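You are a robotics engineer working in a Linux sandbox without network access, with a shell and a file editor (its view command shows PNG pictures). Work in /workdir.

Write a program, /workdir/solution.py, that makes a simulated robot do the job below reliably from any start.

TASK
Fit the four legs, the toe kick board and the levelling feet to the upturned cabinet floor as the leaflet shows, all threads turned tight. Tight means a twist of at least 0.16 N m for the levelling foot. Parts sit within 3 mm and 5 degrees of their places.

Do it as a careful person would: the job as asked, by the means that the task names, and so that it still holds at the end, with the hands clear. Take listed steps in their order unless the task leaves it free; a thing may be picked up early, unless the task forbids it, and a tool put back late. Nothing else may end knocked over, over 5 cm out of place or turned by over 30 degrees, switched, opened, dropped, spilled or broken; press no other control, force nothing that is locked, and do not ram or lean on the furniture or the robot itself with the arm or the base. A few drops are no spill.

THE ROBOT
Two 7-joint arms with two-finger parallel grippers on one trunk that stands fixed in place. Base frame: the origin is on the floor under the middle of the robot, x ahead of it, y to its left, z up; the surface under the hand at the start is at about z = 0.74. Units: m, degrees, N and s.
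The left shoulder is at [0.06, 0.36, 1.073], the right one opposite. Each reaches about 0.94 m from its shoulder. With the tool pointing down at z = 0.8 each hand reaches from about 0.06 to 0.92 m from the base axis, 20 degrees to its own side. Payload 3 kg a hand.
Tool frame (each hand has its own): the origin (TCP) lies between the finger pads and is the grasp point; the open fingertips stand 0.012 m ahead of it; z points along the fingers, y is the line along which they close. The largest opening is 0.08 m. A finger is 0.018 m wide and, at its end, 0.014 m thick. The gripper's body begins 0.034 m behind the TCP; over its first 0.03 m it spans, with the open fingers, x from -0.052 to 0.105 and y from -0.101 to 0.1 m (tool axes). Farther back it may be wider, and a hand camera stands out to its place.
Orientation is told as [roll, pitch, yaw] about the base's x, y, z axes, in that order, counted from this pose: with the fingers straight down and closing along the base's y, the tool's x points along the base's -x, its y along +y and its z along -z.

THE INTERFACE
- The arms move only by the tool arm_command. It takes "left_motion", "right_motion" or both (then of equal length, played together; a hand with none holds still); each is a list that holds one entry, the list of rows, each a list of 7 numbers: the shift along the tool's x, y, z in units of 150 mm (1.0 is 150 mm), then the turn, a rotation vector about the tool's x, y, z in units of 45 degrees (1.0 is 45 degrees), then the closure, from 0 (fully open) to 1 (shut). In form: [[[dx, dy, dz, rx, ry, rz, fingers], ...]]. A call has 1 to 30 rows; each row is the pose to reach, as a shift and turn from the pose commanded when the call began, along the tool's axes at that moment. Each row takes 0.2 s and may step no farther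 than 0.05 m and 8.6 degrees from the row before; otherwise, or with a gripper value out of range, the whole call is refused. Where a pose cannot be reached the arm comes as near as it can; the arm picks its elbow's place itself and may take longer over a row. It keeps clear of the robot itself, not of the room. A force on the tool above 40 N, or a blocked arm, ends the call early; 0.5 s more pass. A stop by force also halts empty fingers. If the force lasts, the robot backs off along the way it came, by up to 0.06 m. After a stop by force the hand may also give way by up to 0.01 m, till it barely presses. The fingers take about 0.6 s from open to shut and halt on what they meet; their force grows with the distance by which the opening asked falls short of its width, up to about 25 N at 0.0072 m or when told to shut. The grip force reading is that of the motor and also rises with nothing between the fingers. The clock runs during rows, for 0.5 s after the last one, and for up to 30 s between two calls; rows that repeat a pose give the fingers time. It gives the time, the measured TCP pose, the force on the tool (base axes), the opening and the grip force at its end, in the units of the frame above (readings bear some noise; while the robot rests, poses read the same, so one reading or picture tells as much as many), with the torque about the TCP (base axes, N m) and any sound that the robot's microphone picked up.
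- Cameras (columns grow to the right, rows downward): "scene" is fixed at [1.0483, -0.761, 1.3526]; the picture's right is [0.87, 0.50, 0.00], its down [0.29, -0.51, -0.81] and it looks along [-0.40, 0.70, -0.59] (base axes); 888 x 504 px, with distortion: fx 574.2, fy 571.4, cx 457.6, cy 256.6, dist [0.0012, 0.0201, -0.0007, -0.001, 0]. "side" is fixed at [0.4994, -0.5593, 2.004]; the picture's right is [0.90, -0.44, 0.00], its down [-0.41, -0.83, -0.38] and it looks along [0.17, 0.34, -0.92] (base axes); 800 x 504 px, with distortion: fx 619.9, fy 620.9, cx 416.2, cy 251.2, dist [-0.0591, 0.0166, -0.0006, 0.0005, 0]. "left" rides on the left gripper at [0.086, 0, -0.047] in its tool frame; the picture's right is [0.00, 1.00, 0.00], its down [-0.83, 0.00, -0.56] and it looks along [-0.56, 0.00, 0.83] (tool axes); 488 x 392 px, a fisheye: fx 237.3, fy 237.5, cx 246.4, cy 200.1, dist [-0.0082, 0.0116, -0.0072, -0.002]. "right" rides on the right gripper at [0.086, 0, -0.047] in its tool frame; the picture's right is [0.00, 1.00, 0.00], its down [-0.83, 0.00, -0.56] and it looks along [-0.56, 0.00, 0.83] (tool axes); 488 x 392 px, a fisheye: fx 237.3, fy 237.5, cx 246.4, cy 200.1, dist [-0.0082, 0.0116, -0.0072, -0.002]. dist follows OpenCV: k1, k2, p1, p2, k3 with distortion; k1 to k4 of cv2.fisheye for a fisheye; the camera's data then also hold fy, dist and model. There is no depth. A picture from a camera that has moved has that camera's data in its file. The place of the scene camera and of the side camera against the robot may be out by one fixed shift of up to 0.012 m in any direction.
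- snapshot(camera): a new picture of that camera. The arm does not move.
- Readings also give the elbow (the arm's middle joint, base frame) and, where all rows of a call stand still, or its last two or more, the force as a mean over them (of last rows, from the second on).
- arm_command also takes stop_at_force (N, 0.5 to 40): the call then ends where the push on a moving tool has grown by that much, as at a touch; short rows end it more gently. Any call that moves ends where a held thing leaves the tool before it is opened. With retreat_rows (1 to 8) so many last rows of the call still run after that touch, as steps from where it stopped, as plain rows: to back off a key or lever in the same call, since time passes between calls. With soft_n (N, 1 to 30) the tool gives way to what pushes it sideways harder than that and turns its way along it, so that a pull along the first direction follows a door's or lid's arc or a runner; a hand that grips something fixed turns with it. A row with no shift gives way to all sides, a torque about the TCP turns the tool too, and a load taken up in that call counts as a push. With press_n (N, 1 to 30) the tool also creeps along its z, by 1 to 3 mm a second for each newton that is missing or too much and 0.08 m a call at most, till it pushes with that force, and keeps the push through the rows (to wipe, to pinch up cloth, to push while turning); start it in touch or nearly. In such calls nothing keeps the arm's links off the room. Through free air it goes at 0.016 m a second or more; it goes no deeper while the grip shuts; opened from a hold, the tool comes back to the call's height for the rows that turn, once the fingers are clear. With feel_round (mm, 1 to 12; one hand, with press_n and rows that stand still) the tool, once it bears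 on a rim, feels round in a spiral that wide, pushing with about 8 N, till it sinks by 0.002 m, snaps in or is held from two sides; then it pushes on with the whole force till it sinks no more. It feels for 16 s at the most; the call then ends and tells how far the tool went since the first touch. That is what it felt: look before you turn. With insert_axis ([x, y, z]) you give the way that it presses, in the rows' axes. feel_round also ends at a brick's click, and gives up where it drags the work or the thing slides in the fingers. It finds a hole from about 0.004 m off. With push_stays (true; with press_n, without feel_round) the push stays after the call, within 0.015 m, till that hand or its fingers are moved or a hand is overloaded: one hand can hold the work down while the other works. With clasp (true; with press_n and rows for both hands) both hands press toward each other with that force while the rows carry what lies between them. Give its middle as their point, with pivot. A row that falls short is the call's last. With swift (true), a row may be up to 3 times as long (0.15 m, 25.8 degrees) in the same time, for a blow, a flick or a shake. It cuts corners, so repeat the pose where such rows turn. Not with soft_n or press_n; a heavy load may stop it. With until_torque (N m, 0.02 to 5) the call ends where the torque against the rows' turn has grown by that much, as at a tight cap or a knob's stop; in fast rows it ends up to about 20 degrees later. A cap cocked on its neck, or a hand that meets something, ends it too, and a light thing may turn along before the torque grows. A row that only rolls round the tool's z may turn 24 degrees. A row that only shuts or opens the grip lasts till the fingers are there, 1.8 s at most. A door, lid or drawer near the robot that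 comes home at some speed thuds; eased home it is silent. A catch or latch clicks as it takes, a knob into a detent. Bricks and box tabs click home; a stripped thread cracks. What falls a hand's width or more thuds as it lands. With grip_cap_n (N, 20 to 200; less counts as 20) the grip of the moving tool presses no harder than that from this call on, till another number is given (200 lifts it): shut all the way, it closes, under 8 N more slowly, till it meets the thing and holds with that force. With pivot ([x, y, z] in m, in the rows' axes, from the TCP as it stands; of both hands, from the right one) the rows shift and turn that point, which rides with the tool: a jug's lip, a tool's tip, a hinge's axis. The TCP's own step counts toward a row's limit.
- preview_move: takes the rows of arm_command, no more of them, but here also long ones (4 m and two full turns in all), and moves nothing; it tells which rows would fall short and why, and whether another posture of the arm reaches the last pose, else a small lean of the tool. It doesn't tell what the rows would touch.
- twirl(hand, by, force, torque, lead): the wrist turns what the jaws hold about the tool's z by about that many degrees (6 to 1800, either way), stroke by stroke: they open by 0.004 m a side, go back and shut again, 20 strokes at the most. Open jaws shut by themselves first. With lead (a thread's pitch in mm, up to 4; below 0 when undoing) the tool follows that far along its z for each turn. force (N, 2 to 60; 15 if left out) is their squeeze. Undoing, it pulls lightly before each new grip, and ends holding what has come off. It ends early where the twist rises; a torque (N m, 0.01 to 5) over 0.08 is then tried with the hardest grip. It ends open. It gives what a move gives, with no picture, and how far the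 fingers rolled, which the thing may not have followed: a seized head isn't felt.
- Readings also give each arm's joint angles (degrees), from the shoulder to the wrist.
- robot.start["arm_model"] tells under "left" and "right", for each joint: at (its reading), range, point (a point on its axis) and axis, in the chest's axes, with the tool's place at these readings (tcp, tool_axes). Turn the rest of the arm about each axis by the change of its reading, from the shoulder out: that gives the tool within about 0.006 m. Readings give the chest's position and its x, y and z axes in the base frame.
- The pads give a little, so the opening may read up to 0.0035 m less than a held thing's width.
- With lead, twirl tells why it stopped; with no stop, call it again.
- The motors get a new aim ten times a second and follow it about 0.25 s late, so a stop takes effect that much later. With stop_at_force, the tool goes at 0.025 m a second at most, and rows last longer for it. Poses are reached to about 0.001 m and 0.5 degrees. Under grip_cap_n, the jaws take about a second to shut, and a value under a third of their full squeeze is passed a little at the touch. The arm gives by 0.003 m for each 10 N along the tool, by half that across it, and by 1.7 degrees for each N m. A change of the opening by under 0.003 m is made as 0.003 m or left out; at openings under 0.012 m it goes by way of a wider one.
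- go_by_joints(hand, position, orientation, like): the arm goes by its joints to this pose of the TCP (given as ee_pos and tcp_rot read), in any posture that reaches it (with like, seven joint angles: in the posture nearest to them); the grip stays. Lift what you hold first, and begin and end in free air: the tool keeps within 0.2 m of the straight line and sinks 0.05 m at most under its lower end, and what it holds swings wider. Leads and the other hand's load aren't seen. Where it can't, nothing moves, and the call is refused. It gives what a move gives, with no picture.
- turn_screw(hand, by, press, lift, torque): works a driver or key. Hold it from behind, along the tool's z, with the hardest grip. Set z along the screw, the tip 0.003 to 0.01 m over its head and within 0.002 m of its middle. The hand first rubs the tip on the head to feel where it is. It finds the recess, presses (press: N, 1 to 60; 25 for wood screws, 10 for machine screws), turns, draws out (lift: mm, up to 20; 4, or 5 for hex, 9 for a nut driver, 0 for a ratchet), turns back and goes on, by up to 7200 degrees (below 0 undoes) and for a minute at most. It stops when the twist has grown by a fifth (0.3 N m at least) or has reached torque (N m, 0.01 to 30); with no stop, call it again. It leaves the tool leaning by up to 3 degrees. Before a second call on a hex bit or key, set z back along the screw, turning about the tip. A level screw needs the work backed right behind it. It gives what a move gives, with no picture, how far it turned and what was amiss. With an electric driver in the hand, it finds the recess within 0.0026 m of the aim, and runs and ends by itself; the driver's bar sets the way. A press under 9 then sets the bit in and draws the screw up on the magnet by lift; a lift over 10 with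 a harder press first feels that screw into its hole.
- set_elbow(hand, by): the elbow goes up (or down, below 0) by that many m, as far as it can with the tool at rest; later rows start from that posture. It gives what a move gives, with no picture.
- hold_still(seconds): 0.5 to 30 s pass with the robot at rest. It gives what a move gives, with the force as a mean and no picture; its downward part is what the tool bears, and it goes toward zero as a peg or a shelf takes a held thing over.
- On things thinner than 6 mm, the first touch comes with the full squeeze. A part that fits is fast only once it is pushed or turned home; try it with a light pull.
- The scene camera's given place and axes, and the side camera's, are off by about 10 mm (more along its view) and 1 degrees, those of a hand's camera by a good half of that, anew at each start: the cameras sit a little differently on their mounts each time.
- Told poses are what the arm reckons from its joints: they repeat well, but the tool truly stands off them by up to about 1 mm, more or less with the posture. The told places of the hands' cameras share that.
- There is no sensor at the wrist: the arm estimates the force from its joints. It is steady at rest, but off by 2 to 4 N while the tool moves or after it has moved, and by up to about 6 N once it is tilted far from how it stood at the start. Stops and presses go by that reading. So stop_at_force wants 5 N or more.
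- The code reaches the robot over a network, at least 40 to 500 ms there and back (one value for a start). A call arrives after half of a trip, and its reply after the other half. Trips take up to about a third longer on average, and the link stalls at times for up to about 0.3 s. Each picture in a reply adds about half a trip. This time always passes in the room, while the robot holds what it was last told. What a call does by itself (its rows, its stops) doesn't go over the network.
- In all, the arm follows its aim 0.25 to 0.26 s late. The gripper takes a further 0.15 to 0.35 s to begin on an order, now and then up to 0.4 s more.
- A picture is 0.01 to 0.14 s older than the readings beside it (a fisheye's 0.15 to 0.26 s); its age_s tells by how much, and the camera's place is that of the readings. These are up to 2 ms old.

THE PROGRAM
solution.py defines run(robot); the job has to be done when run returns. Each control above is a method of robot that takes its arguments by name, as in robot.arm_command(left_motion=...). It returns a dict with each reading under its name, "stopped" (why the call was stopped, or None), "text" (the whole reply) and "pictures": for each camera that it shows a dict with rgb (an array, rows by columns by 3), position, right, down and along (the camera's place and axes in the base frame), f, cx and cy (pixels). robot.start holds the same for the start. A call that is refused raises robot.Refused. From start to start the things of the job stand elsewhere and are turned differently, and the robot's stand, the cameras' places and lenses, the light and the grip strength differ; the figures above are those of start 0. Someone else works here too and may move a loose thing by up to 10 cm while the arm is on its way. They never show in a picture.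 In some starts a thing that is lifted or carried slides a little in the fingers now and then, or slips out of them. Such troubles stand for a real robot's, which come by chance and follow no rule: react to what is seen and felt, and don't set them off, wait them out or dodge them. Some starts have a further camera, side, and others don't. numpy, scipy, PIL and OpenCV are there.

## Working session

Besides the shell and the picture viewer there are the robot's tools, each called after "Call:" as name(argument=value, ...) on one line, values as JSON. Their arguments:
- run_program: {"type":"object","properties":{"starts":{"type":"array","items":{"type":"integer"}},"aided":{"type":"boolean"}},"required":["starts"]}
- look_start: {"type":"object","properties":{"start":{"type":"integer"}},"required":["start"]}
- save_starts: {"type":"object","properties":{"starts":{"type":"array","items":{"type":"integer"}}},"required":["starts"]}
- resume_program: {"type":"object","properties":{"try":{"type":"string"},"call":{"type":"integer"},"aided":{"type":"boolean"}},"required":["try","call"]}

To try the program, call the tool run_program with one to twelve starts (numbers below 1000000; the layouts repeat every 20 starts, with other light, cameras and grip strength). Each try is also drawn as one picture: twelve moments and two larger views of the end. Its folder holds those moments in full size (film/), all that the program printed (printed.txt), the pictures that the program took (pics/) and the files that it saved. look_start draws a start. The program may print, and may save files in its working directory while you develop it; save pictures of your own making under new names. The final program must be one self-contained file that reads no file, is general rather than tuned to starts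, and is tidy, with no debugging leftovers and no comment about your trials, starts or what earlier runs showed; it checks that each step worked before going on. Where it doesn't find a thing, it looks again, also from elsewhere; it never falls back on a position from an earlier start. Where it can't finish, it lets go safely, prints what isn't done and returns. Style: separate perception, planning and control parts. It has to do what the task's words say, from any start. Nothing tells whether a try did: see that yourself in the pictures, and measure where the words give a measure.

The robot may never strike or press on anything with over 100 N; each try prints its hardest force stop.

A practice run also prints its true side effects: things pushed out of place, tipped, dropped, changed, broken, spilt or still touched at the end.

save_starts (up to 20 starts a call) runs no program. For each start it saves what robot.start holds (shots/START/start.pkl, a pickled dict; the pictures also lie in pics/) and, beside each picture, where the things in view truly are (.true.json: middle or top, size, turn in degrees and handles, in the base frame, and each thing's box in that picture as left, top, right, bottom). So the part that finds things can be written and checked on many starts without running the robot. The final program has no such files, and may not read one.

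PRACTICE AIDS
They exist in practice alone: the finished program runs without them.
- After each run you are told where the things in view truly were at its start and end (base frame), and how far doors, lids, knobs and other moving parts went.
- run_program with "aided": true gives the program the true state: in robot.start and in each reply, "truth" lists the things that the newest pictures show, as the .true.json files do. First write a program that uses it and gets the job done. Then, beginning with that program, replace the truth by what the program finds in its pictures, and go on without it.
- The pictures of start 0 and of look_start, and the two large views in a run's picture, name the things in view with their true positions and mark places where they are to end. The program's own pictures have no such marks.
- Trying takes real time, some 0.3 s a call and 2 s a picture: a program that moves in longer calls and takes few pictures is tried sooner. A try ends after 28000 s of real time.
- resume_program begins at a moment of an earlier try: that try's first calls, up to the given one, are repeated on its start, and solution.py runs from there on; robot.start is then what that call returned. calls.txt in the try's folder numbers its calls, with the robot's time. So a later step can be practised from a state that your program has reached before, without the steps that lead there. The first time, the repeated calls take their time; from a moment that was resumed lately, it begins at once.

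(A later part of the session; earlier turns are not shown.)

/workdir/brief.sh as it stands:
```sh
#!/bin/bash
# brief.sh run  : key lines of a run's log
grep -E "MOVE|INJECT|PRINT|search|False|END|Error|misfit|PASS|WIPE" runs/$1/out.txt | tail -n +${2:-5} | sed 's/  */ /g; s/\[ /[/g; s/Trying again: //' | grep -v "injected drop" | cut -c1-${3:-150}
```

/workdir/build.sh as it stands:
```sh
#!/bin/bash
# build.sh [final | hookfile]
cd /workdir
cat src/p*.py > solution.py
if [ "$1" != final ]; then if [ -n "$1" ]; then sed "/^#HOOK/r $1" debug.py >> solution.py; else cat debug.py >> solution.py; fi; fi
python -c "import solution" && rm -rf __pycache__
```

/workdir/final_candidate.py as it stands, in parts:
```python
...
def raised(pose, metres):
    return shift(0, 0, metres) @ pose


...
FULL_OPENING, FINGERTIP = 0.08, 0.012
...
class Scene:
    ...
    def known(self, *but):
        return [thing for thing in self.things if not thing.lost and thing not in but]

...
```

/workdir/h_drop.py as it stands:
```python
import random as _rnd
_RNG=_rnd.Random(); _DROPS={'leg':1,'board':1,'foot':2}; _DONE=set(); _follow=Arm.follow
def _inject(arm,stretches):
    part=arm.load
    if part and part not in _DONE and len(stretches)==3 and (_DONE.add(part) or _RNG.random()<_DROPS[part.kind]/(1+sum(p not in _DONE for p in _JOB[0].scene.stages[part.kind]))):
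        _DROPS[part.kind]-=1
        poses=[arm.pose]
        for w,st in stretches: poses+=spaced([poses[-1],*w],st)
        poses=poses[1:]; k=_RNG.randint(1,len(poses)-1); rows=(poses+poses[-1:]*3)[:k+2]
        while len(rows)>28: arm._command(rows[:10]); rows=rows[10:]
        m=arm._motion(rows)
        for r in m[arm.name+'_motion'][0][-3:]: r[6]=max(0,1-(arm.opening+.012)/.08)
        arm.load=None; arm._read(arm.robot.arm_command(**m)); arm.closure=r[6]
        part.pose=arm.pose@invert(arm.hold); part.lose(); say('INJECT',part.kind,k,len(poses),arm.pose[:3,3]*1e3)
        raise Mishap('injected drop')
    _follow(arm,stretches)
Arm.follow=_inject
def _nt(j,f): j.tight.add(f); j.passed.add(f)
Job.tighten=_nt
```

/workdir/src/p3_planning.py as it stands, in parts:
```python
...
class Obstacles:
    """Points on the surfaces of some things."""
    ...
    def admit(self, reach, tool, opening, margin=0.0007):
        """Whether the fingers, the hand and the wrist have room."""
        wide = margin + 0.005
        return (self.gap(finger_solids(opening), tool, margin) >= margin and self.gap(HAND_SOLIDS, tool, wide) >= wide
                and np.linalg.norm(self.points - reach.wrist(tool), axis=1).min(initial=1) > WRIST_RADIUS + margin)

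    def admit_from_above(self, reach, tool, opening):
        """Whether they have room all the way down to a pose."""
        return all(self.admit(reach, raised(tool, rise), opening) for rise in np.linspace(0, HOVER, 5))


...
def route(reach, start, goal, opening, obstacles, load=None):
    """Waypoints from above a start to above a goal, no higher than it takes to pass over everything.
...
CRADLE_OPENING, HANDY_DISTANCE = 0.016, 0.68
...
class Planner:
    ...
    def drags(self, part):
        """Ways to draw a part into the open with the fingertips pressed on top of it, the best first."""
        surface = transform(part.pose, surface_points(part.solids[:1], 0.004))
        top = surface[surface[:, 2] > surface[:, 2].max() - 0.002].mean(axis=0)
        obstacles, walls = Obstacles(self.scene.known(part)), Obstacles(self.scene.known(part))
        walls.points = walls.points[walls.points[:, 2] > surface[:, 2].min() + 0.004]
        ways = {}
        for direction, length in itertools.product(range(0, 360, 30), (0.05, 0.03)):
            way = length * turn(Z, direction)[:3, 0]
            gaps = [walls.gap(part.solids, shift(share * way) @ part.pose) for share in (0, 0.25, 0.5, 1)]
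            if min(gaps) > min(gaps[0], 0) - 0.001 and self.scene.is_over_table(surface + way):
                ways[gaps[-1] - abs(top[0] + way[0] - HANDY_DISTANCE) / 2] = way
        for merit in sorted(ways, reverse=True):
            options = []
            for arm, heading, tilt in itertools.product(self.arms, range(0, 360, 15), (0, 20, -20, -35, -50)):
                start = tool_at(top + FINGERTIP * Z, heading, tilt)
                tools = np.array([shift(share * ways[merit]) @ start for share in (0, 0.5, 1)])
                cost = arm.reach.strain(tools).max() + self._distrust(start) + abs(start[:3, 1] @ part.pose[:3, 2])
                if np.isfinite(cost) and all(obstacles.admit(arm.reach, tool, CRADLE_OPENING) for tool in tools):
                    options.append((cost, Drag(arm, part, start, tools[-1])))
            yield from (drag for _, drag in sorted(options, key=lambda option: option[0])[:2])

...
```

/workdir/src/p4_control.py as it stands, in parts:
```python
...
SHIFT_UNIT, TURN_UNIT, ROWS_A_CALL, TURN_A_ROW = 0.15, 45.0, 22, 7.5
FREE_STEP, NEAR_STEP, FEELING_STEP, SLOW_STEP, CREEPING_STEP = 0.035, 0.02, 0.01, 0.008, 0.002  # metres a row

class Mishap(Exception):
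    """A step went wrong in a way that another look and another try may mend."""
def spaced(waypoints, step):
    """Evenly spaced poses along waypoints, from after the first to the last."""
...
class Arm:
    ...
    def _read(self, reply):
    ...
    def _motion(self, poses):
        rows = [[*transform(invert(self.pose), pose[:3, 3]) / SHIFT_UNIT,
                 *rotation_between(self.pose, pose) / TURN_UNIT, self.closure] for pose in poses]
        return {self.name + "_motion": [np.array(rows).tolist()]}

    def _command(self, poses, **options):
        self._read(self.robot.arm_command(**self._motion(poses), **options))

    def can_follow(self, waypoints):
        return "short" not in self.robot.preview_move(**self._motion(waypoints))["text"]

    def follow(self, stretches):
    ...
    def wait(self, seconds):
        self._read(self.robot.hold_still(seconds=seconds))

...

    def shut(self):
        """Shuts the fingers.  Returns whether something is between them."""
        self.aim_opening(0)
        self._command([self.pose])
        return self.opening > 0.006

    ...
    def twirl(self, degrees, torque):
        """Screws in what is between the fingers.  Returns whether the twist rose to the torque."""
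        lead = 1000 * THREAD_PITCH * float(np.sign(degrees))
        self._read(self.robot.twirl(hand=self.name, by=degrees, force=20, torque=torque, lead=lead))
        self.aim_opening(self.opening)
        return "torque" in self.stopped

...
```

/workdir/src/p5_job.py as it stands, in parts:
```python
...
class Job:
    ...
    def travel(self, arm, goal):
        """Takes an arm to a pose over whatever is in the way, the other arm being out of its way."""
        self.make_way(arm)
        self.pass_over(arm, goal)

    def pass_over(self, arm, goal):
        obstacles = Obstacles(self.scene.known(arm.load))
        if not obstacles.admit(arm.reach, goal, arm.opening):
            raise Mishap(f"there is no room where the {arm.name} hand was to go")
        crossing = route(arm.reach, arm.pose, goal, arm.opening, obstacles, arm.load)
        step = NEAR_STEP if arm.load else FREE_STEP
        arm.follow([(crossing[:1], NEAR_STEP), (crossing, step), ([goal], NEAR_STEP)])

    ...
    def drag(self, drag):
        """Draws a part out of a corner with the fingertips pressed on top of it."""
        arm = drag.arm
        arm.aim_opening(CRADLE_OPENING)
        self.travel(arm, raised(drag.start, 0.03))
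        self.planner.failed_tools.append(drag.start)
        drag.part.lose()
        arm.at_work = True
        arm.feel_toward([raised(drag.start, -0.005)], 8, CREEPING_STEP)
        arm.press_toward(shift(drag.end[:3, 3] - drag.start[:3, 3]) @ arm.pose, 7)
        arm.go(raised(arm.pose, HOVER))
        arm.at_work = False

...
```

```bash
cd /workdir && python - <<'EOF'
def sub(path, old, new):
    s = open(path).read()
    assert s.count(old) == 1, (path, old, s.count(old))
    open(path, "w").write(s.replace(old, new))

p, c, j = "src/p3_planning.py", "src/p4_control.py", "src/p5_job.py"
sub(c, """    def _command(self, poses, **options):
        self._read(self.robot.arm_command(**self._motion(poses), **options))

    def can_follow(self, waypoints):
        return "short" not in self.robot.preview_move(**self._motion(waypoints))["text"]
""", """    def _call(self, control, **arguments):
        try:
            self._read(control(**arguments))
        except self.robot.Refused as refusal:
            raise Mishap(f"a call for the {self.name} arm was refused: {refusal}") from refusal

    def _command(self, poses, **options):
        \"\"\"Goes along poses, by more rows to the first of them if the last call fell short.\"\"\"
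        poses = [*spaced([self.pose, poses[0]], LONGEST_STEP), *poses[1:]]
        self._call(self.robot.arm_command, **self._motion(poses), **options)

    def can_follow(self, waypoints):
        try:
            return "short" not in self.robot.preview_move(**self._motion(waypoints))["text"]
        except self.robot.Refused:
            return False
""")
sub(c, "FREE_STEP, NEAR_STEP, FEELING_STEP, SLOW_STEP, CREEPING_STEP = 0.035, 0.02, 0.01, 0.008, 0.002  # metres a row",
       "# How far the tool goes in a row.\n"
       "LONGEST_STEP, FREE_STEP, NEAR_STEP, FEELING_STEP, SLOW_STEP, CREEPING_STEP = 0.045, 0.035, 0.02, 0.01, 0.008, 0.002")
sub(c, "self._read(self.robot.hold_still(seconds=seconds))", "self._call(self.robot.hold_still, seconds=seconds)")
sub(c, "self._read(self.robot.twirl(hand=self.name, by=degrees, force=20, torque=torque, lead=lead))",
       "self._call(self.robot.twirl, hand=self.name, by=degrees, force=20, torque=torque, lead=lead)")
sub(c, """    def shut(self):
""", """    def coming_opening(self):
        \"\"\"The opening that the fingers will have on the next motion.\"\"\"
        return self.opening if self.load else (1 - self.closure) * FULL_OPENING

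    def shut(self):
""")
sub(j, """        obstacles = Obstacles(self.scene.known(arm.load))
        if not obstacles.admit(arm.reach, goal, arm.opening):
            raise Mishap(f"there is no room where the {arm.name} hand was to go")
        crossing = route(arm.reach, arm.pose, goal, arm.opening, obstacles, arm.load)
""", """        obstacles, opening = Obstacles(self.scene.known(arm.load)), arm.coming_opening()
        if not obstacles.admit(arm.reach, goal, opening):
            raise Mishap(f"there is no room where the {arm.name} hand was to go")
        crossing = route(arm.reach, arm.pose, goal, opening, obstacles, arm.load)
""")
sub(j, """        self.travel(arm, raised(drag.start, 0.03))
        self.planner.failed_tools.append(drag.start)
""", """        self.planner.failed_tools.append(drag.start)
        self.travel(arm, raised(drag.start, 0.03))
""")
sub(p, """                if np.isfinite(cost) and all(obstacles.admit(arm.reach, tool, CRADLE_OPENING) for tool in tools):
""", """                if cost < np.inf and all(obstacles.admit_from_above(arm.reach, tool, CRADLE_OPENING) for tool in tools):
""")
EOF
awk 'length > 120' src/*.py; cat t20.py | head -40; ./build.sh h_drop.py
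```

```text
from t3 import *
def restore(L,i):
    j,sc=mkjob(); e=L[i]
    for t,p,l in zip(sc.things,e['poses'],e['lost']): t.pose,t.lost,t.place=p,l,None
    for _ in range(2):
        for t in sc.things[3:]:
            if t.place is None and not t.lost and (e['load'] is None or t is not sc.things[e['load']]): sc.note_place(t)
    arm=[a for a in j.arms if a.name==e['h']][0]; arm.pose=P4(e['p'],e['R']); arm.opening=e['w']
    if e['load'] is not None: arm.load=sc.things[e['load']]; arm.hold=invert(arm.load.pose)@arm.pose
    return j,sc,arm
if __name__=='__main__':
    L=runlog('022_start8'); j,sc,arm=restore(L,120); part=arm.load
    print([(t.kind,t.place.base.kind if t.place else None) for t in sc.things])
    for m in itertools.islice(j.planner.next_moves([part]),3):
        print(desc(m)); ob=Obstacles(sc.known(part))
        for h in (0,.02,.042):
            T=raised(m.end,h); print(h,ob.gap(finger_solids(arm.opening),T),ob.gap(HAND_SOLIDS,T),np.linalg.norm(ob.points-arm.reach.wrist(T),axis=1).min())
```

Call:
run_program(starts=[4,17,0,1,2,3], aided=true)

```text
start 4: the program ran to its end; ended at 1100 s after 473 calls; force stops 0; side effects: none; picture: runs/036_start4/film.png
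truly, at the start (base frame, m): cabinet floor middle [0.82, -0.198, 0.76], turned -79.0 degrees; cabinet leg middle [0.655, 0.135, 0.798], turned -90.0 degrees; cabinet leg middle [0.725, 0.135, 0.798], turned -90.0 degrees; cabinet leg middle [0.795, 0.135, 0.798], turned -90.0 degrees; cabinet leg middle [0.865, 0.135, 0.798], turned -90.0 degrees; toe kick board middle [0.76, -0.472, 0.794], turned -180.0 degrees; levelling foot middle [0.655, 0.065, 0.765], turned -90.0 degrees; levelling foot middle [0.725, 0.065, 0.765], turned -90.0 degrees; levelling foot middle [0.795, 0.065, 0.765], turned -90.0 degrees; levelling foot middle [0.865, 0.065, 0.765], turned -90.0 degrees
truly, at the end (base frame, m): cabinet floor middle [0.699, -0.212, 0.76], turned -90.0 degrees; cabinet leg middle [0.623, -0.316, 0.808], turned -89.0 degrees; cabinet leg middle [0.773, -0.317, 0.808], turned -90.0 degrees; cabinet leg middle [0.775, -0.108, 0.808], turned -90.0 degrees; cabinet leg middle [0.625, -0.106, 0.808], turned -90.0 degrees; toe kick board middle [0.786, -0.213, 0.804], turned -91.0 degrees; levelling foot middle [0.623, -0.316, 0.86], turned 152.0 degrees; levelling foot middle [0.773, -0.317, 0.86], turned -80.0 degrees; levelling foot middle [0.625, -0.106, 0.86], turned -120.0 degrees; levelling foot middle [0.775, -0.108, 0.86], turned -91.0 degrees
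Trying again: injected drop
Trying again: injected drop
Trying again: injected drop
Trying again: injected drop

start 17: the program ran to its end; ended at 466 s after 204 calls; force stops 0; side effects: cl leg2 on the floor; picture: runs/036_start17/film.png
truly, at the start (base frame, m): cabinet floor middle [0.749, -0.182, 0.76], turned -82.0 degrees; cabinet leg middle [0.655, 0.135, 0.798], turned -90.0 degrees; cabinet leg middle [0.725, 0.135, 0.798], turned -90.0 degrees; cabinet leg middle [0.795, 0.135, 0.798], turned -90.0 degrees; cabinet leg middle [0.865, 0.135, 0.798], turned -90.0 degrees; toe kick board middle [0.76, -0.473, 0.794], turned 180.0 degrees; levelling foot middle [0.655, 0.065, 0.765], turned -90.0 degrees; levelling foot middle [0.725, 0.065, 0.765], turned -90.0 degrees; levelling foot middle [0.795, 0.065, 0.765], turned -90.0 degrees; levelling foot middle [0.865, 0.065, 0.765], turned -90.0 degrees
truly, at the end (base frame, m): cabinet floor middle [0.698, -0.21, 0.76], turned -90.0 degrees; cabinet leg middle [0.623, -0.315, 0.808], turned -178.0 degrees; cabinet leg middle [0.499, 0.093, 0.017], turned -63.0 degrees; cabinet leg middle [0.795, 0.135, 0.798], turned -90.0 degrees; cabinet leg middle [0.865, 0.135, 0.798], turned -90.0 degrees; toe kick board middle [0.76, -0.473, 0.794], turned 180.0 degrees; levelling foot middle [0.655, 0.065, 0.765], turned -90.0 degrees; levelling foot middle [0.725, 0.065, 0.765], turned -90.0 degrees; levelling foot middle [0.795, 0.065, 0.765], turned -90.0 degrees; levelling foot middle [0.865, 0.065, 0.765], turned -90.0 degrees
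Trying again: the leg left the fingers
Trying again: injected drop
Not done, since a leg is not to be found: 4 x leg, 1 x board, 4 x foot

start 0: the program ran to its end; ended at 1005 s after 451 calls; force stops 0; side effects: none; picture: runs/036_start0/film.png
truly, at the start (base frame, m): cabinet floor middle [0.773, -0.177, 0.76], turned -95.0 degrees; cabinet leg middle [0.655, 0.135, 0.798], turned -90.0 degrees; cabinet leg middle [0.725, 0.135, 0.798], turned -90.0 degrees; cabinet leg middle [0.795, 0.135, 0.798], turned -90.0 degrees; cabinet leg middle [0.865, 0.135, 0.798], turned -90.0 degrees; toe kick board middle [0.76, -0.472, 0.794], turned -180.0 degrees; levelling foot middle [0.655, 0.065, 0.765], turned -90.0 degrees; levelling foot middle [0.725, 0.065, 0.765], turned -90.0 degrees; levelling foot middle [0.795, 0.065, 0.765], turned -90.0 degrees; levelling foot middle [0.865, 0.065, 0.765], turned -90.0 degrees
truly, at the end (base frame, m): cabinet floor middle [0.7, -0.209, 0.76], turned -91.0 degrees; cabinet leg middle [0.627, -0.102, 0.808], turned -92.0 degrees; cabinet leg middle [0.774, -0.316, 0.808], turned -91.0 degrees; cabinet leg middle [0.777, -0.106, 0.808], turned -91.0 degrees; cabinet leg middle [0.623, -0.313, 0.808], turned -91.0 degrees; toe kick board middle [0.789, -0.211, 0.804], turned -91.0 degrees; levelling foot middle [0.711, -0.159, 0.775], turned -94.0 degrees; levelling foot middle [0.725, 0.065, 0.765], turned -90.0 degrees; levelling foot middle [0.795, 0.065, 0.765], turned -90.0 degrees; levelling foot middle [0.865, 0.065, 0.765], turned -90.0 degrees
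Trying again: injected drop
Trying again: injected drop
Trying again: the board left the fingers
Trying again: injected drop
Not done, since a foot is not to be found: 4 x foot

start 1: the program ran to its end; ended at 678 s after 303 calls; force stops 0; side effects: none; picture: runs/036_start1/film.png
truly, at the start (base frame, m): cabinet floor middle [0.788, -0.225, 0.76], turned -88.0 degrees; cabinet leg middle [0.655, 0.135, 0.798], turned -90.0 degrees; cabinet leg middle [0.725, 0.135, 0.798], turned -90.0 degrees; cabinet leg middle [0.795, 0.135, 0.798], turned -90.0 degrees; cabinet leg middle [0.865, 0.135, 0.798], turned -90.0 degrees; toe kick board middle [0.76, -0.473, 0.794], turned 180.0 degrees; levelling foot middle [0.655, 0.065, 0.765], turned -90.0 degrees; levelling foot middle [0.725, 0.065, 0.765], turned -90.0 degrees; levelling foot middle [0.795, 0.065, 0.765], turned -90.0 degrees; levelling foot middle [0.865, 0.065, 0.765], turned -90.0 degrees
truly, at the end (base frame, m): cabinet floor middle [0.705, -0.216, 0.76], turned -91.0 degrees; cabinet leg middle [0.629, -0.32, 0.808], turned -2.0 degrees; cabinet leg middle [0.776, -0.319, 0.81], turned -91.0 degrees; cabinet leg middle [0.631, -0.11, 0.808], turned -90.0 degrees; cabinet leg middle [0.781, -0.112, 0.808], turned -90.0 degrees; toe kick board middle [0.795, -0.32, 0.788], turned -124.0 degrees; levelling foot middle [0.655, 0.065, 0.765], turned -90.0 degrees; levelling foot middle [0.725, 0.065, 0.765], turned -90.0 degrees; levelling foot middle [0.795, 0.065, 0.765], turned -90.0 degrees; levelling foot middle [0.865, 0.065, 0.765], turned -90.0 degrees
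Trying again: injected drop
Trying again: injected drop
Not done, since a board is not to be found: 1 x board, 4 x foot

start 2: the program ran to its end; ended at 1096 s after 477 calls; force stops 0; side effects: none; picture: runs/036_start2/film.png
truly, at the start (base frame, m): cabinet floor middle [0.752, -0.207, 0.76], turned -85.0 degrees; cabinet leg middle [0.655, 0.135, 0.798], turned -90.0 degrees; cabinet leg middle [0.725, 0.135, 0.798], turned -90.0 degrees; cabinet leg middle [0.795, 0.135, 0.798], turned -90.0 degrees; cabinet leg middle [0.865, 0.135, 0.798], turned -90.0 degrees; toe kick board middle [0.76, -0.473, 0.794], turned 180.0 degrees; levelling foot middle [0.655, 0.065, 0.765], turned -90.0 degrees; levelling foot middle [0.725, 0.065, 0.765], turned -90.0 degrees; levelling foot middle [0.795, 0.065, 0.765], turned -90.0 degrees; levelling foot middle [0.865, 0.065, 0.765], turned -90.0 degrees
truly, at the end (base frame, m): cabinet floor middle [0.701, -0.219, 0.76], turned -90.0 degrees; cabinet leg middle [0.776, -0.325, 0.808], turned -90.0 degrees; cabinet leg middle [0.626, -0.324, 0.808], turned -90.0 degrees; cabinet leg middle [0.777, -0.115, 0.808], turned 180.0 degrees; cabinet leg middle [0.627, -0.114, 0.808], turned -90.0 degrees; toe kick board middle [0.789, -0.22, 0.804], turned -90.0 degrees; levelling foot middle [0.626, -0.324, 0.86], turned -120.0 degrees; levelling foot middle [0.776, -0.325, 0.86], turned -120.0 degrees; levelling foot middle [0.627, -0.114, 0.86], turned -169.0 degrees; levelling foot middle [0.777, -0.115, 0.86], turned -90.0 degrees
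Trying again: injected drop
Trying again: injected drop
Trying again: injected drop
Trying again: injected drop

start 3: the program ran to its end; ended at 1469 s after 650 calls; force stops 0; side effects: none; picture: runs/036_start3/film.png
truly, at the start (base frame, m): cabinet floor middle [0.764, -0.153, 0.76], turned -103.0 degrees; cabinet leg middle [0.655, 0.135, 0.798], turned -90.0 degrees; cabinet leg middle [0.725, 0.135, 0.798], turned -90.0 degrees; cabinet leg middle [0.795, 0.135, 0.798], turned -90.0 degrees; cabinet leg middle [0.865, 0.135, 0.798], turned -90.0 degrees; toe kick board middle [0.76, -0.473, 0.794], turned 180.0 degrees; levelling foot middle [0.655, 0.065, 0.765], turned -90.0 degrees; levelling foot middle [0.725, 0.065, 0.765], turned -90.0 degrees; levelling foot middle [0.795, 0.065, 0.765], turned -90.0 degrees; levelling foot middle [0.865, 0.065, 0.765], turned -90.0 degrees
truly, at the end (base frame, m): cabinet floor middle [0.704, -0.194, 0.76], turned -93.0 degrees; cabinet leg middle [0.772, -0.303, 0.808], turned -93.0 degrees; cabinet leg middle [0.623, -0.294, 0.808], turned -93.0 degrees; cabinet leg middle [0.635, -0.085, 0.808], turned -94.0 degrees; cabinet leg middle [0.785, -0.093, 0.808], turned -93.0 degrees; toe kick board middle [0.791, -0.198, 0.804], turned -93.0 degrees; levelling foot middle [0.623, -0.294, 0.86], turned -123.0 degrees; levelling foot middle [0.772, -0.303, 0.86], turned -102.0 degrees; levelling foot middle [0.172, -0.078, 0.064], turned -161.0 degrees; levelling foot middle [0.865, 0.065, 0.765], turned -90.0 degrees
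Trying again: injected drop
Trying again: injected drop
Trying again: the fingers did not get round the board
Trying again: the fingers did not get round the board
Trying again: the fingers did not get round the board
Trying again: the fingers did not get round the board
Trying again: the fingers did not get round the board
Trying again: the fingers did not get round the board
Trying again: the fingers did not get round the board
Trying again: injected drop
Not done, since a foot is not to be found: 4 x foot
```

```bash
cd /workdir && cp final_candidate.py solution.py; for s in 17 0 1 3; do echo "== $s"; ./brief.sh 036_start$s 5 150 | grep -v misfit | tail -$([ $s = 3 ] && echo 42 || echo 13); done
```

```text
== 17
 253.2 INJECT leg 5 29 [699.8 44. 880.5]
 276.6 v37 search leg False q0.30/15 [699.5 43.9 860.7] err[-95.5 -91.1 62.7] y0.5/-90 t0.2/0 
 298.9 v41 search leg False q0.88/15 [699.5 43.9 860.7] err[-95.5 -91.1 62.7] y0.5/-90 t0.2/0 
 321.1 v45 search leg False q0.90/15 [699.5 43.9 860.7] err[-95.5 -91.1 62.7] y0.5/-90 t0.2/0 
 344.9 v49 search leg True q-1.00/0 [621.9 -315.9 811.1] err[-1.1 -0.9 3.1] y166.4/-178 t1.1/0 
 367.1 v53 search leg False q0.63/10 [621.9 -315.9 811.1] err[-1.1 -0.9 3.1] y166.4/-178 t1.1/0 
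 390.0 v57 search leg False q0.67/15 [621.9 -315.9 811.1] err[-1.1 -0.9 3.1] y166.4/-178 t1.1/0 
 412.9 v61 search leg False q0.46/15 [621.9 -315.9 811.1] err[-1.1 -0.9 3.1] y166.4/-178 t1.1/0 
 435.8 v65 search leg False q0.63/15 [621.9 -315.9 811.1] err[-1.1 -0.9 3.1] y166.4/-178 t1.1/0 
 457.7 v69 refit rack False q0.67/1 [763.3 98. 770.1] y-0.3 t0.0
 457.7 v69 search leg False q0.40/15 [621.9 -315.9 811.1] err[-1.1 -0.9 3.1] y166.4/-178 t1.1/0 
 457.7 PRINT Not done, since a leg is not to be found: 4 x leg, 1 x board, 4 x foot
 465.9 END cpu 89
== 0
 791.7 MOVE call 369 foot right cost 0.30 [659.2 67. 785.5] tilt 1 roll -51 -> [622.4 -313.3 881. ] tilt 0 roll -51 leg
 811.2 INJECT foot 13 29 [699.8 -165.3 833.7]
 829.7 v105 search foot False q0.38/15 [700.3 -165.5 812.2] err[-10.7 -6.5 37.2] y-17.5/-94 t0.3/56 
 852.9 v109 search foot False q0.38/15 [700.3 -165.5 812.2] err[-10.7 -6.5 37.2] y-17.5/-94 t0.3/56 
 876.0 v113 search foot False q0.55/15 [700.3 -165.5 812.2] err[-10.7 -6.5 37.2] y-17.5/-94 t0.3/56 
 901.1 v117 search foot False q0.60/15 [700.3 -165.5 812.2] err[-10.7 -6.5 37.2] y-17.5/-94 t0.3/56 
 925.9 v121 search foot False q0.61/15 [700.3 -165.5 812.2] err[-10.7 -6.5 37.2] y-17.5/-94 t0.3/56 
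 950.1 v125 search foot False q0.60/15 [700.3 -165.5 812.2] err[-10.7 -6.5 37.2] y-17.5/-94 t0.3/56 
 973.4 v129 search foot False q0.63/15 [700.3 -165.5 812.2] err[-10.7 -6.5 37.2] y-17.5/-94 t0.3/56 
 997.4 v133 refit rack False q0.50/1 [759.5 99.9 769.6] y0.0 t0.0
 997.4 v133 search foot False q0.75/15 [700.3 -165.5 812.2] err[-10.7 -6.5 37.2] y-17.5/-94 t0.3/56 
 997.4 PRINT Not done, since a foot is not to be found: 4 x foot
1005.0 END cpu 139
== 1
 466.8 v62 search board False q0.88/20 [773.6 -314.4 933.7] err[-21.4 5.6 145.7] y-125.8/-124 t0.6/28 
 492.0 v66 search board False q0.91/20 [773.6 -314.4 933.7] err[-21.4 5.6 145.7] y-125.8/-124 t0.6/28 
 516.4 v70 search board False q0.94/20 [773.6 -314.4 933.7] err[-21.4 5.6 145.7] y-125.8/-124 t0.6/28 
 541.1 v74 search board False q0.92/20 [773.6 -314.4 933.7] err[-21.4 5.6 145.7] y-125.8/-124 t0.6/28 
 566.2 v78 refit floor False q0.50/1 [704.1 -215.1 760. ] err[-0.9 0.9 0. ] y-90.2/-91 t0.1/0
 566.2 v78 refit rack False q0.00/1 [759.8 104. 770.1] y0.1 t0.0
 566.2 v78 search board False q0.93/20 [773.6 -314.4 933.7] err[-21.4 5.6 145.7] y-125.8/-124 t0.6/28 
 592.1 v82 search board True q0.90/20 [835.9 -353.8 814.2] err[40.9 -33.8 26.2] y-125.1/-124 t152.4/28 
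 617.8 v86 search board False q0.89/18 [835.9 -353.8 814.2] err[40.9 -33.8 26.2] y-125.1/-124 t152.4/28 
 643.7 v90 search board False q0.31/20 [835.9 -353.8 814.2] err[40.9 -33.8 26.2] y-125.1/-124 t152.4/28 
 668.0 v94 search board False q0.42/20 [835.9 -353.8 814.2] err[40.9 -33.8 26.2] y-125.1/-124 t152.4/28 
 668.0 PRINT Not done, since a board is not to be found: 1 x board, 4 x foot
 677.7 END cpu 113
== 3
 795.6 PRINT the fingers did not get round the board
 819.8 v102 refit rack False q0.79/1 [751.8 106. 770. ] y0.1 t0.0
 819.8 v102 search board True q0.86/20 [818.7 -743. 773.7] err[-0.3 1. -0.3] y60.3/59 t90.1/90 
 819.8 MOVE call 365 board right cost 18.22 [869.2 -650.9 785.4] tilt 60 roll 94 -> [652.8 -810.9 784.5] tilt 35 roll -33 table
 841.4 PRINT the fingers did not get round the board
 865.6 v107 refit rack False q0.74/1 [751.8 106. 770. ] y0.1 t0.0
 865.6 v107 search board True q0.85/20 [818.7 -743.2 773.5] err[-0.3 0.8 -0.5] y60.3/59 t90.2/90 
 865.6 MOVE call 385 board right cost 21.25 [869.1 -651. 785.3] tilt 60 roll 94 -> [652.8 -810.9 784.5] tilt 35 roll -33 table
 887.3 PRINT the fingers did not get round the board
 911.5 v112 search board True q0.84/20 [818.8 -743.1 773.6] err[-0.2 0.9 -0.4] y60.3/59 t90.0/90 
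 911.5 MOVE call 405 board right cost 24.22 [869.3 -651. 785.4] tilt 60 roll 94 -> [652.8 -810.9 784.5] tilt 35 roll -33 table
 934.5 PRINT the fingers did not get round the board
 958.7 v117 refit rack False q0.74/1 [751.7 106.1 770. ] y0.4 t0.0
 958.7 v117 search board True q0.83/20 [818.8 -743.2 773.8] err[-0.2 0.8 -0.2] y60.2/59 t90.0/90 
 958.7 MOVE call 425 board right cost 27.21 [869.3 -651.2 785.6] tilt 60 roll 94 -> [652.8 -810.9 784.5] tilt 35 roll -33 table
 983.6 PRINT the fingers did not get round the board
1007.6 v122 refit rack False q0.77/1 [751.7 106.1 770. ] y0.4 t0.0
1007.6 v122 search board True q0.88/20 [818.5 -743.1 773.8] err[-0.5 0.9 -0.2] y60.3/59 t90.0/90 
1007.6 MOVE call 445 board right cost 30.20 [868.9 -651. 785.7] tilt 60 roll 94 -> [652.8 -810.9 784.5] tilt 35 roll -33 table
1030.2 PRINT the fingers did not get round the board
1054.2 v127 search board True q0.85/20 [818.6 -743.1 773.6] err[-0.4 0.9 -0.4] y60.3/59 t90.2/90 
1054.2 MOVE call 465 board right cost 33.24 [869. -650.9 785.4] tilt 60 roll 94 -> [652.8 -810.9 784.5] tilt 35 roll -33 table
1079.1 MOVE LAY [652.8 -810.9 784.5] tilt 5
1116.1 v132 refit rack False q0.75/1 [751.7 106.3 770. ] y0.5 t0.0
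1116.1 v132 search board True q0.78/20 [716.8 -729. 786.7] err[-1.2 1. 0.7] y-119.8/-121 t1.2/0 
1116.1 MOVE call 488 board right cost 0.34 [741.6 -743.2 810.1] tilt 1 roll 45 -> [812.6 -193.8 828.1] tilt 0 roll 30 floor
1181.0 MOVE call 522 foot right cost 0.30 [646.9 70.2 784.9] tilt 0 roll -36 -> [624.7 -291.9 881.9] tilt 1 roll -40 leg
1215.6 MOVE call 545 foot right cost 0.37 [725.5 66.2 784.8] tilt 5 roll -47 -> [772.8 -298.1 882.1] tilt 4 roll -31 leg
1252.0 MOVE call 567 foot left cost 0.39 [795.6 65.8 785.4] tilt 5 roll 53 -> [629.8 -87.1 882.2] tilt 5 roll 36 leg
1271.5 INJECT foot 16 18 [629.1 -86.5 924.4]
1295.5 v161 search foot False q0.47/15 [629.9 -87.1 902. ] err[6.9 206.9 42. ] y-32.4/-123 t1.8/0 
1318.2 v165 search foot False q0.38/15 [629.9 -87.1 902. ] err[6.9 206.9 42. ] y-32.4/-123 t1.8/0 
1342.5 v169 search foot False q0.47/15 [629.9 -87.1 902. ] err[6.9 206.9 42. ] y-32.4/-123 t1.8/0 
1366.8 v173 search foot False q0.60/15 [629.9 -87.1 902. ] err[6.9 206.9 42. ] y-32.4/-123 t1.8/0 
1390.9 v177 search foot False q0.33/15 [629.9 -87.1 902. ] err[6.9 206.9 42. ] y-32.4/-123 t1.8/0 
1414.9 v181 refit rack False q0.71/1 [761.3 100.1 769.8] y0.1 t0.1
1414.9 v181 search foot False q0.50/15 [629.9 -87.1 902. ] err[6.9 206.9 42. ] y-32.4/-123 t1.8/0 
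1437.5 v185 search foot False q0.42/15 [629.9 -87.1 902. ] err[6.9 206.9 42. ] y-32.4/-123 t1.8/0 
1461.6 v189 refit rack False q0.50/1 [761.3 101. 770. ] y0.2 t0.1
1461.6 v189 search foot False q0.50/15 [629.9 -87.1 902. ] err[6.9 206.9 42. ] y-32.4/-123 t1.8/0 
1461.6 PRINT Not done, since a foot is not to be found: 4 x foot
1468.8 END cpu 207
```

```bash
cd /workdir && cat dev.py | head -60; sed -n '/^class Evidence/,/^class Scene/p' src/p2_perception.py; sed -n '/^def leeway/,/^class Evidence/p' src/p2_perception.py
```

```text
import glob,numpy as np,cv2,time
for f in sorted(glob.glob('/workdir/src/p*.py')): exec(compile(open(f).read(),f,'exec'))
import mont
from lg import *
np.set_printoptions(precision=2,suppress=True,linewidth=170)
def P4(p,R): T=shift(p); T[:3,:3]=R; return T
def mkview(cams,e):
    if e['h'] not in cams: cams[e['h']]=HandCamera(e['pic'],P4(e['p'],e['R']))
    v=View(cams[e['h']],e['pic'],e['w']); v.rgb=e['pic']['rgb']; return v
def from_truth(T):
    out=[]
    for t in T:
        n=t['name']; c=np.array(t['centre']); P=upright(c,t['yaw'])
        if t['tilt']>20: continue
        if 'floor' in n: out.append(Thing('floor',P@shift(0,0,-.002)))
        if 'leg' in n: out.append(Thing('leg',P@shift(0,0,-.028)))
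        if 'foot' in n: out.append(Thing('foot',P@shift(0,0,.0053)))
        if 'board' in n: out.append(Thing('board',P@shift(0,.028,0)))
    return out+[Thing('rack',upright([.76,.1,.77])),Thing('holder',upright([.76,-.5,.74]))]
def draw(v,scene,things=None,s=2,grip=False):
    im=cv2.resize((255*(v.rgb/255.)**.7).astype('uint8'),None,fx=s,fy=s,interpolation=cv2.INTER_CUBIC)[...,::-1].copy()
    for t in things or scene:
        e=visible_edges(v,t,scene)
        if not len(e.points): continue
        o,k=measure_edges(v,e,2)
        for u,g in zip(e.pixels,k&(abs(o)<1.3)): cv2.circle(im,tuple(int(x) for x in ((u+.5)*s-.5)*4),3,(0,255,255) if g else (0,0,255),-1,cv2.LINE_AA,2)
    if grip:
        for so in v.gripper.solids:
            P=outline(so,transform(invert(v.gripper.pose),v.pose[:3,3]),.002)[0]
            for u in v.project(transform(v.gripper.pose,P)): cv2.circle(im,tuple(int(x) for x in u*s),1,(255,0,0),-1)
    return im

def calcams(s):
    import pickle
    C=pickle.load(open('/workdir/cal.pkl','rb'))[s]; D=pickle.load(open('/workdir/dims.pkl','rb'))[1]; cams={}
    for e in log(s):
        if e['h'] not in cams: cams[e['h']]=HandCamera(e['pic'],P4(e['p'],e['R'])); cams[e['h']].pose=D.get((s,e['h']),C[e['h']])
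    return cams
import pickle
def runlog(r): return pickle.load(open(glob.glob(f'/workdir/runs/{r}*/log.pkl')[0],'rb'))
KINDS=['floor','rack','holder','board']+['leg']*4+['foot']*4
_CAMS={}
def rv(L,i):
    e=L[i]; key=(id(L),e['h'])
    if key not in _CAMS: _CAMS[key]=HandCamera(e['pic'],P4(e['p'],e['R']))
    c=_CAMS[key]; c.pose=[x for x in L if x['h']==e['h']][-1]['cam']
    v=View(c,e['pic'],e['w']); v.rgb=e['pic']['rgb']; return v
def rscene(L,i): return [Thing(k,p) for k,p in zip(KINDS,L[i]['poses'])]
def show(L,ids,out='pics/m.png',cols=3,s=1.2,grip=False,nxt=0):
    mont.montage([draw(rv(L,i),[t for t in rscene(L,min(i+nxt,len(L)-1)) if t.pose is not None],s=s,grip=grip) for i in ids],out,cols,1.0)
class Evidence:
    """What a view says for (1) and against (-1) something of some colour that is not yet known.

    It says nothing (0) where a known thing or the room beyond the table may account for the colour.
    """

    def __init__(self, view, known, name, area=None):
        self.view, self.image = view, np.minimum(4 * view.likeness(name) - 1, 1)
        colours, self.depth = view.expected(known)
        if area is not None:
            eye, rays = view.pose[:3, 3], view.camera.pixel_rays @ view.pose[:3, :3].T
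            over_table = value_under(area, eye + rays * (TABLE_Z - eye[2]) / np.minimum(rays[..., 2:], -1e-6))
            doubtful = (colours == COLOUR_NAMES.index(name)) | ((colours == TABLE) & ~over_table)
            self.image[(cv2.dilate(np.uint8(doubtful), np.ones((5, 5))) > 0) & (self.image > 0)] = 0

    def at(self, points):
        pixels = self.view.project(points)
        seen = np.linalg.norm(points - self.view.pose[:3, 3], axis=-1) < self.view.sample(self.depth, pixels)
        return seen * self.view.sample(self.image, pixels)


def likely_poses(thing, views, known, area, count):
    """Poses in which a thing's body covers most of what has its colour and little else, the best first."""
    random, body = np.random.default_rng(len(views)), thing.solids[0]
    tumbles = thing.kind not in STANDING_HEIGHT
    evidence = [Evidence(view, known, body.colour, area) for view in views]
    cores = [solid._replace(half=solid.half - 0.0015) for solid in thing.solids if solid.colour == body.colour]
    probes = random.permutation(surface_points(cores, 0.004))[:70]

    def merit(turns, positions):
        points, total = probes @ turns.as_matrix().transpose(0, 2, 1) + positions[:, None], 0
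        for shown in evidence:
            facing = np.abs(turns.inv().apply(unit(shown.view.pose[:3, 3] - positions)))
            if body.round:
                facing[:, :2] = np.hypot(facing[:, :1], facing[:, 1:2]) / 2
            values = shown.at(points)
            total = total + facing @ (1 / body.half) * (values + np.minimum(values, 0)).mean(axis=1)
        lowest = points[..., 2].min(axis=1) - TABLE_Z
        return total * body.half.min() - 50 * (np.maximum(-lowest, 0) + np.maximum(lowest - 0.035, 0) / 10)

    space = (table_points(CELL)[area][:, None] + np.outer(np.arange(0.008, 0.13, 0.008), Z)).reshape(-1, 3)
    odds = np.maximum(sum(values + np.minimum(values, 0) for values in (shown.at(space) for shown in evidence)), 0)
    odds, seeds = odds ** 2 + 1e-9, 12000
    turns = Rotation.from_euler("xz", random.uniform(0, 360, (seeds, 2)) * (tumbles, 1), degrees=True)
    positions = random.choice(space, seeds, p=odds / odds.sum()) - turns.apply(random.choice(probes, seeds))
    if not tumbles:
        positions[:, 2] = STANDING_HEIGHT[thing.kind]
    lever = np.sqrt(np.sum(probes ** 2, axis=1, keepdims=True) - probes ** 2).max(axis=0)
    chains, tries = 60, 16
    best = np.argsort(-merit(turns, positions))[:chains]
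    for size in np.geomspace(0.025, 0.002, 20):
        noise = random.normal(0, size / 2, (chains, tries, 6)) * (1, 1, tumbles, tumbles, tumbles, 1)
        noise[:, 0] = 0
        noise, parents = noise.reshape(-1, 6), np.repeat(best, tries)
        turns = turns[parents] * Rotation.from_rotvec(noise[:, 3:] / lever * 1.5)
        positions = positions[parents] + noise[:, :3]
        merits = merit(turns, positions)
        best = merits.reshape(chains, tries).argmax(axis=1) + tries * np.arange(chains)
    poses, on_body = [], probes[signed_distance(body, probes) < 0]
    for index in best[np.argsort(-merits[best])]:
        pose = shift(positions[index])
        pose[:3, :3] = turns[int(index)].as_matrix()
        if all(signed_distance(body, transform(invert(other) @ pose, on_body)).max() > 0.01 + lever.max() / 10
               for other in poses):
            poses.append(pose)
    return poses[:count]


def could_rest(thing, others):
    """Whether a thing touches something that could bear it, and its body lies in no other's."""
    bodies = [Thing(other.kind, other.pose, other.solids[:1]) for other in others]
    return (gap_to(others, transform(thing.pose, SURFACES[thing.kind])) < HOLDER_SEAT + 0.004
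            and gap_to(bodies, transform(thing.pose, surface_points(thing.solids[:1], 0.008))) > -0.005)


def best_fit(thing, poses, views, known, camera=None):
    """Fits a thing from each of some poses and leaves it at the best.  Returns how well that shows."""
    def attempt(pose):
        thing.pose = pose
        twists = leeway(thing) if thing.kind in STANDING_HEIGHT else freedoms(pose, [0.005] * 3, [6] * 3)
        return fit(views, known, thing, twists, WIDE_WINDOWS, camera) * could_rest(thing, known)
    return attempt(poses[0] if len(poses) == 1 else max(poses, key=attempt))


def turned_over(thing, pose):
    """The other poses in which a thing's body takes up the same space."""
    body = thing.solids[0]
    axes = {"leg": [Y], "foot": [Y], "board": [X, Y, Z], "rack": [Z], "floor": [Z], "holder": []}[thing.kind]
    return [pose @ shift(body.centre) @ turn(axis, 180) @ shift(-body.centre) for axis in axes]


# ---- What is believed about the things on the table

SEEN, FOUND, WELL_SEEN, CLEARLY_SEEN = 0.5, 0.62, 0.7, 0.8  # shares of the expected edges that show
FEW_EDGES = 20
SPIN_DOUBT = 6  # degrees by which one picture may be wrong about the turn of a spigot
QUARTER_TURNS, ANY_TURN = range(0, 360, 90), range(0, 360, 30)


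class Scene:
def leeway(thing):
    """How a thing that nobody holds may differ from its believed pose."""
    if thing.kind in STANDING_HEIGHT:
        return freedoms(thing.pose, (0.005, 0.005, 0.0005), (0.1, 0.1, 2))
    if thing.place and thing.place.base:
        return freedoms(thing.pose, (0.002, 0.002, 0.001), (1.5, 1.5, 1))
    return freedoms(upright(thing.pose[:3, 3]), (0.003, 0.003, 0.0005), (0.7, 0.7, 4))


def play_in_fingers(tool):
    """How a held thing may differ from its believed pose."""
    return freedoms(tool, (0.002, 0.0007, 0.003), (0.3, 2.5, 0.3))


def moved(pose, twists, amounts):
    """A pose after so much of each twist."""
    twist = amounts @ np.asarray(twists)
    position = pose[:3, 3]
    result = turn(twist[3:], np.degrees(np.linalg.norm(twist[3:]))) @ pose
    result[:3, 3] = position + twist[:3] + np.cross(twist[3:], position)
    return result


def edge_motion(view, edges, twists):
    """By how many pixels each edge moves outward for each twist."""
    twists = np.asarray(twists)
    velocity = twists[None, :, :3] + np.cross(twists[None, :, 3:], edges.points[:, None])
    motion = view.project(edges.points[:, None] + 0.01 * velocity) - edges.pixels[:, None]
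    return np.einsum("nkc,nc->nk", motion, edges.normals) / 0.01


def fit(views, scene, thing, twists, windows, camera=None):
    """Moves a thing by its twists till its outline lies on the edges in the views.

    If a camera is given, the way it sits on its hand is fitted too, and with it how far the tool
    truly stood off its told poses.  Returns the share of the expected edges that were found in place.
    """
    def mount_twists(pose):
        return freedoms(pose, [0.005] * 3, [0.5] * 3)

    free = {thing: twists}
    if camera:
        camera.pose, free[camera] = np.eye(4), mount_twists(np.eye(4))
        for view in views:
            view.gripper.pose, free[view.gripper] = view.told_tool, freedoms(view.told_tool, [0.0005] * 3, [0.02] * 3)
    ends = np.cumsum([0] + [len(twists) for twists in free.values()])
    slots = {mover: slice(*ends[k:k + 2]) for k, mover in enumerate(free)}
    priors, amounts = {mover: mover.pose for mover in free}, np.zeros(ends[-1])
    for window in windows:
        slopes, offsets, hits = [np.zeros((0, len(amounts)))], [np.zeros(0)], []
        for view, on_tool in itertools.product(views, (False, True) if camera and window <= 10 else (False,)):
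            edges = pad_edges(view) if on_tool else visible_edges(view, thing, scene)
            if not len(edges.points):
                continue
            offset, shown = measure_edges(view, edges, window)
            slope = np.zeros((len(offset), len(amounts)))
            if camera:
                slope[:, slots[camera]] = -edge_motion(view, edges, mount_twists(view.pose))
            if not on_tool:
                slope[:, slots[thing]] = edge_motion(view, edges, twists)
                hits.extend(shown & (np.abs(offset) < 0.65 * window))
                if camera:
                    slope[:, slots[view.gripper]] = -edge_motion(view, edges, free[view.gripper])
            slopes.append(slope[shown])
            offsets.append(offset[shown])
        slope, offset, change = np.vstack(slopes), np.concatenate(offsets), np.zeros(len(amounts))
        for scale in np.geomspace(window, 0.3 * window, 5):
            weights = 1 / (1 + ((offset - slope @ change) / scale) ** 2) ** 2 / (0.5 * window) ** 2
            change = np.linalg.solve(slope.T * weights @ slope + np.eye(len(amounts)),
                                     slope.T * weights @ offset - amounts)
        amounts += change
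        for mover in free:
            mover.pose = moved(priors[mover], free[mover], amounts[slots[mover]])
    return sum(hits) / (len(hits) + 3)


# ---- Searching for a thing

SEARCH_CORNER, SEARCH_SIZE, CELL = np.array([0.45, -0.95, TABLE_Z]), np.array([0.5, 1.5]), 0.005


def table_points(step):
    """A grid of points in the plane of the table top."""
    cells = np.indices(np.rint(SEARCH_SIZE / step).astype(int)).transpose(1, 2, 0)
    return SEARCH_CORNER + np.dstack([step * (cells + 0.5), np.zeros(cells.shape[:2])])


def value_under(table_map, points):
    """What a map of the table holds under each of some points; nothing beyond its edges."""
    cells = np.clip((points - SEARCH_CORNER)[..., :2] / CELL + 1, 0, np.array(table_map.shape) + 1).astype(int)
    return np.pad(table_map, 1)[cells[..., 0], cells[..., 1]]


class Evidence:
```

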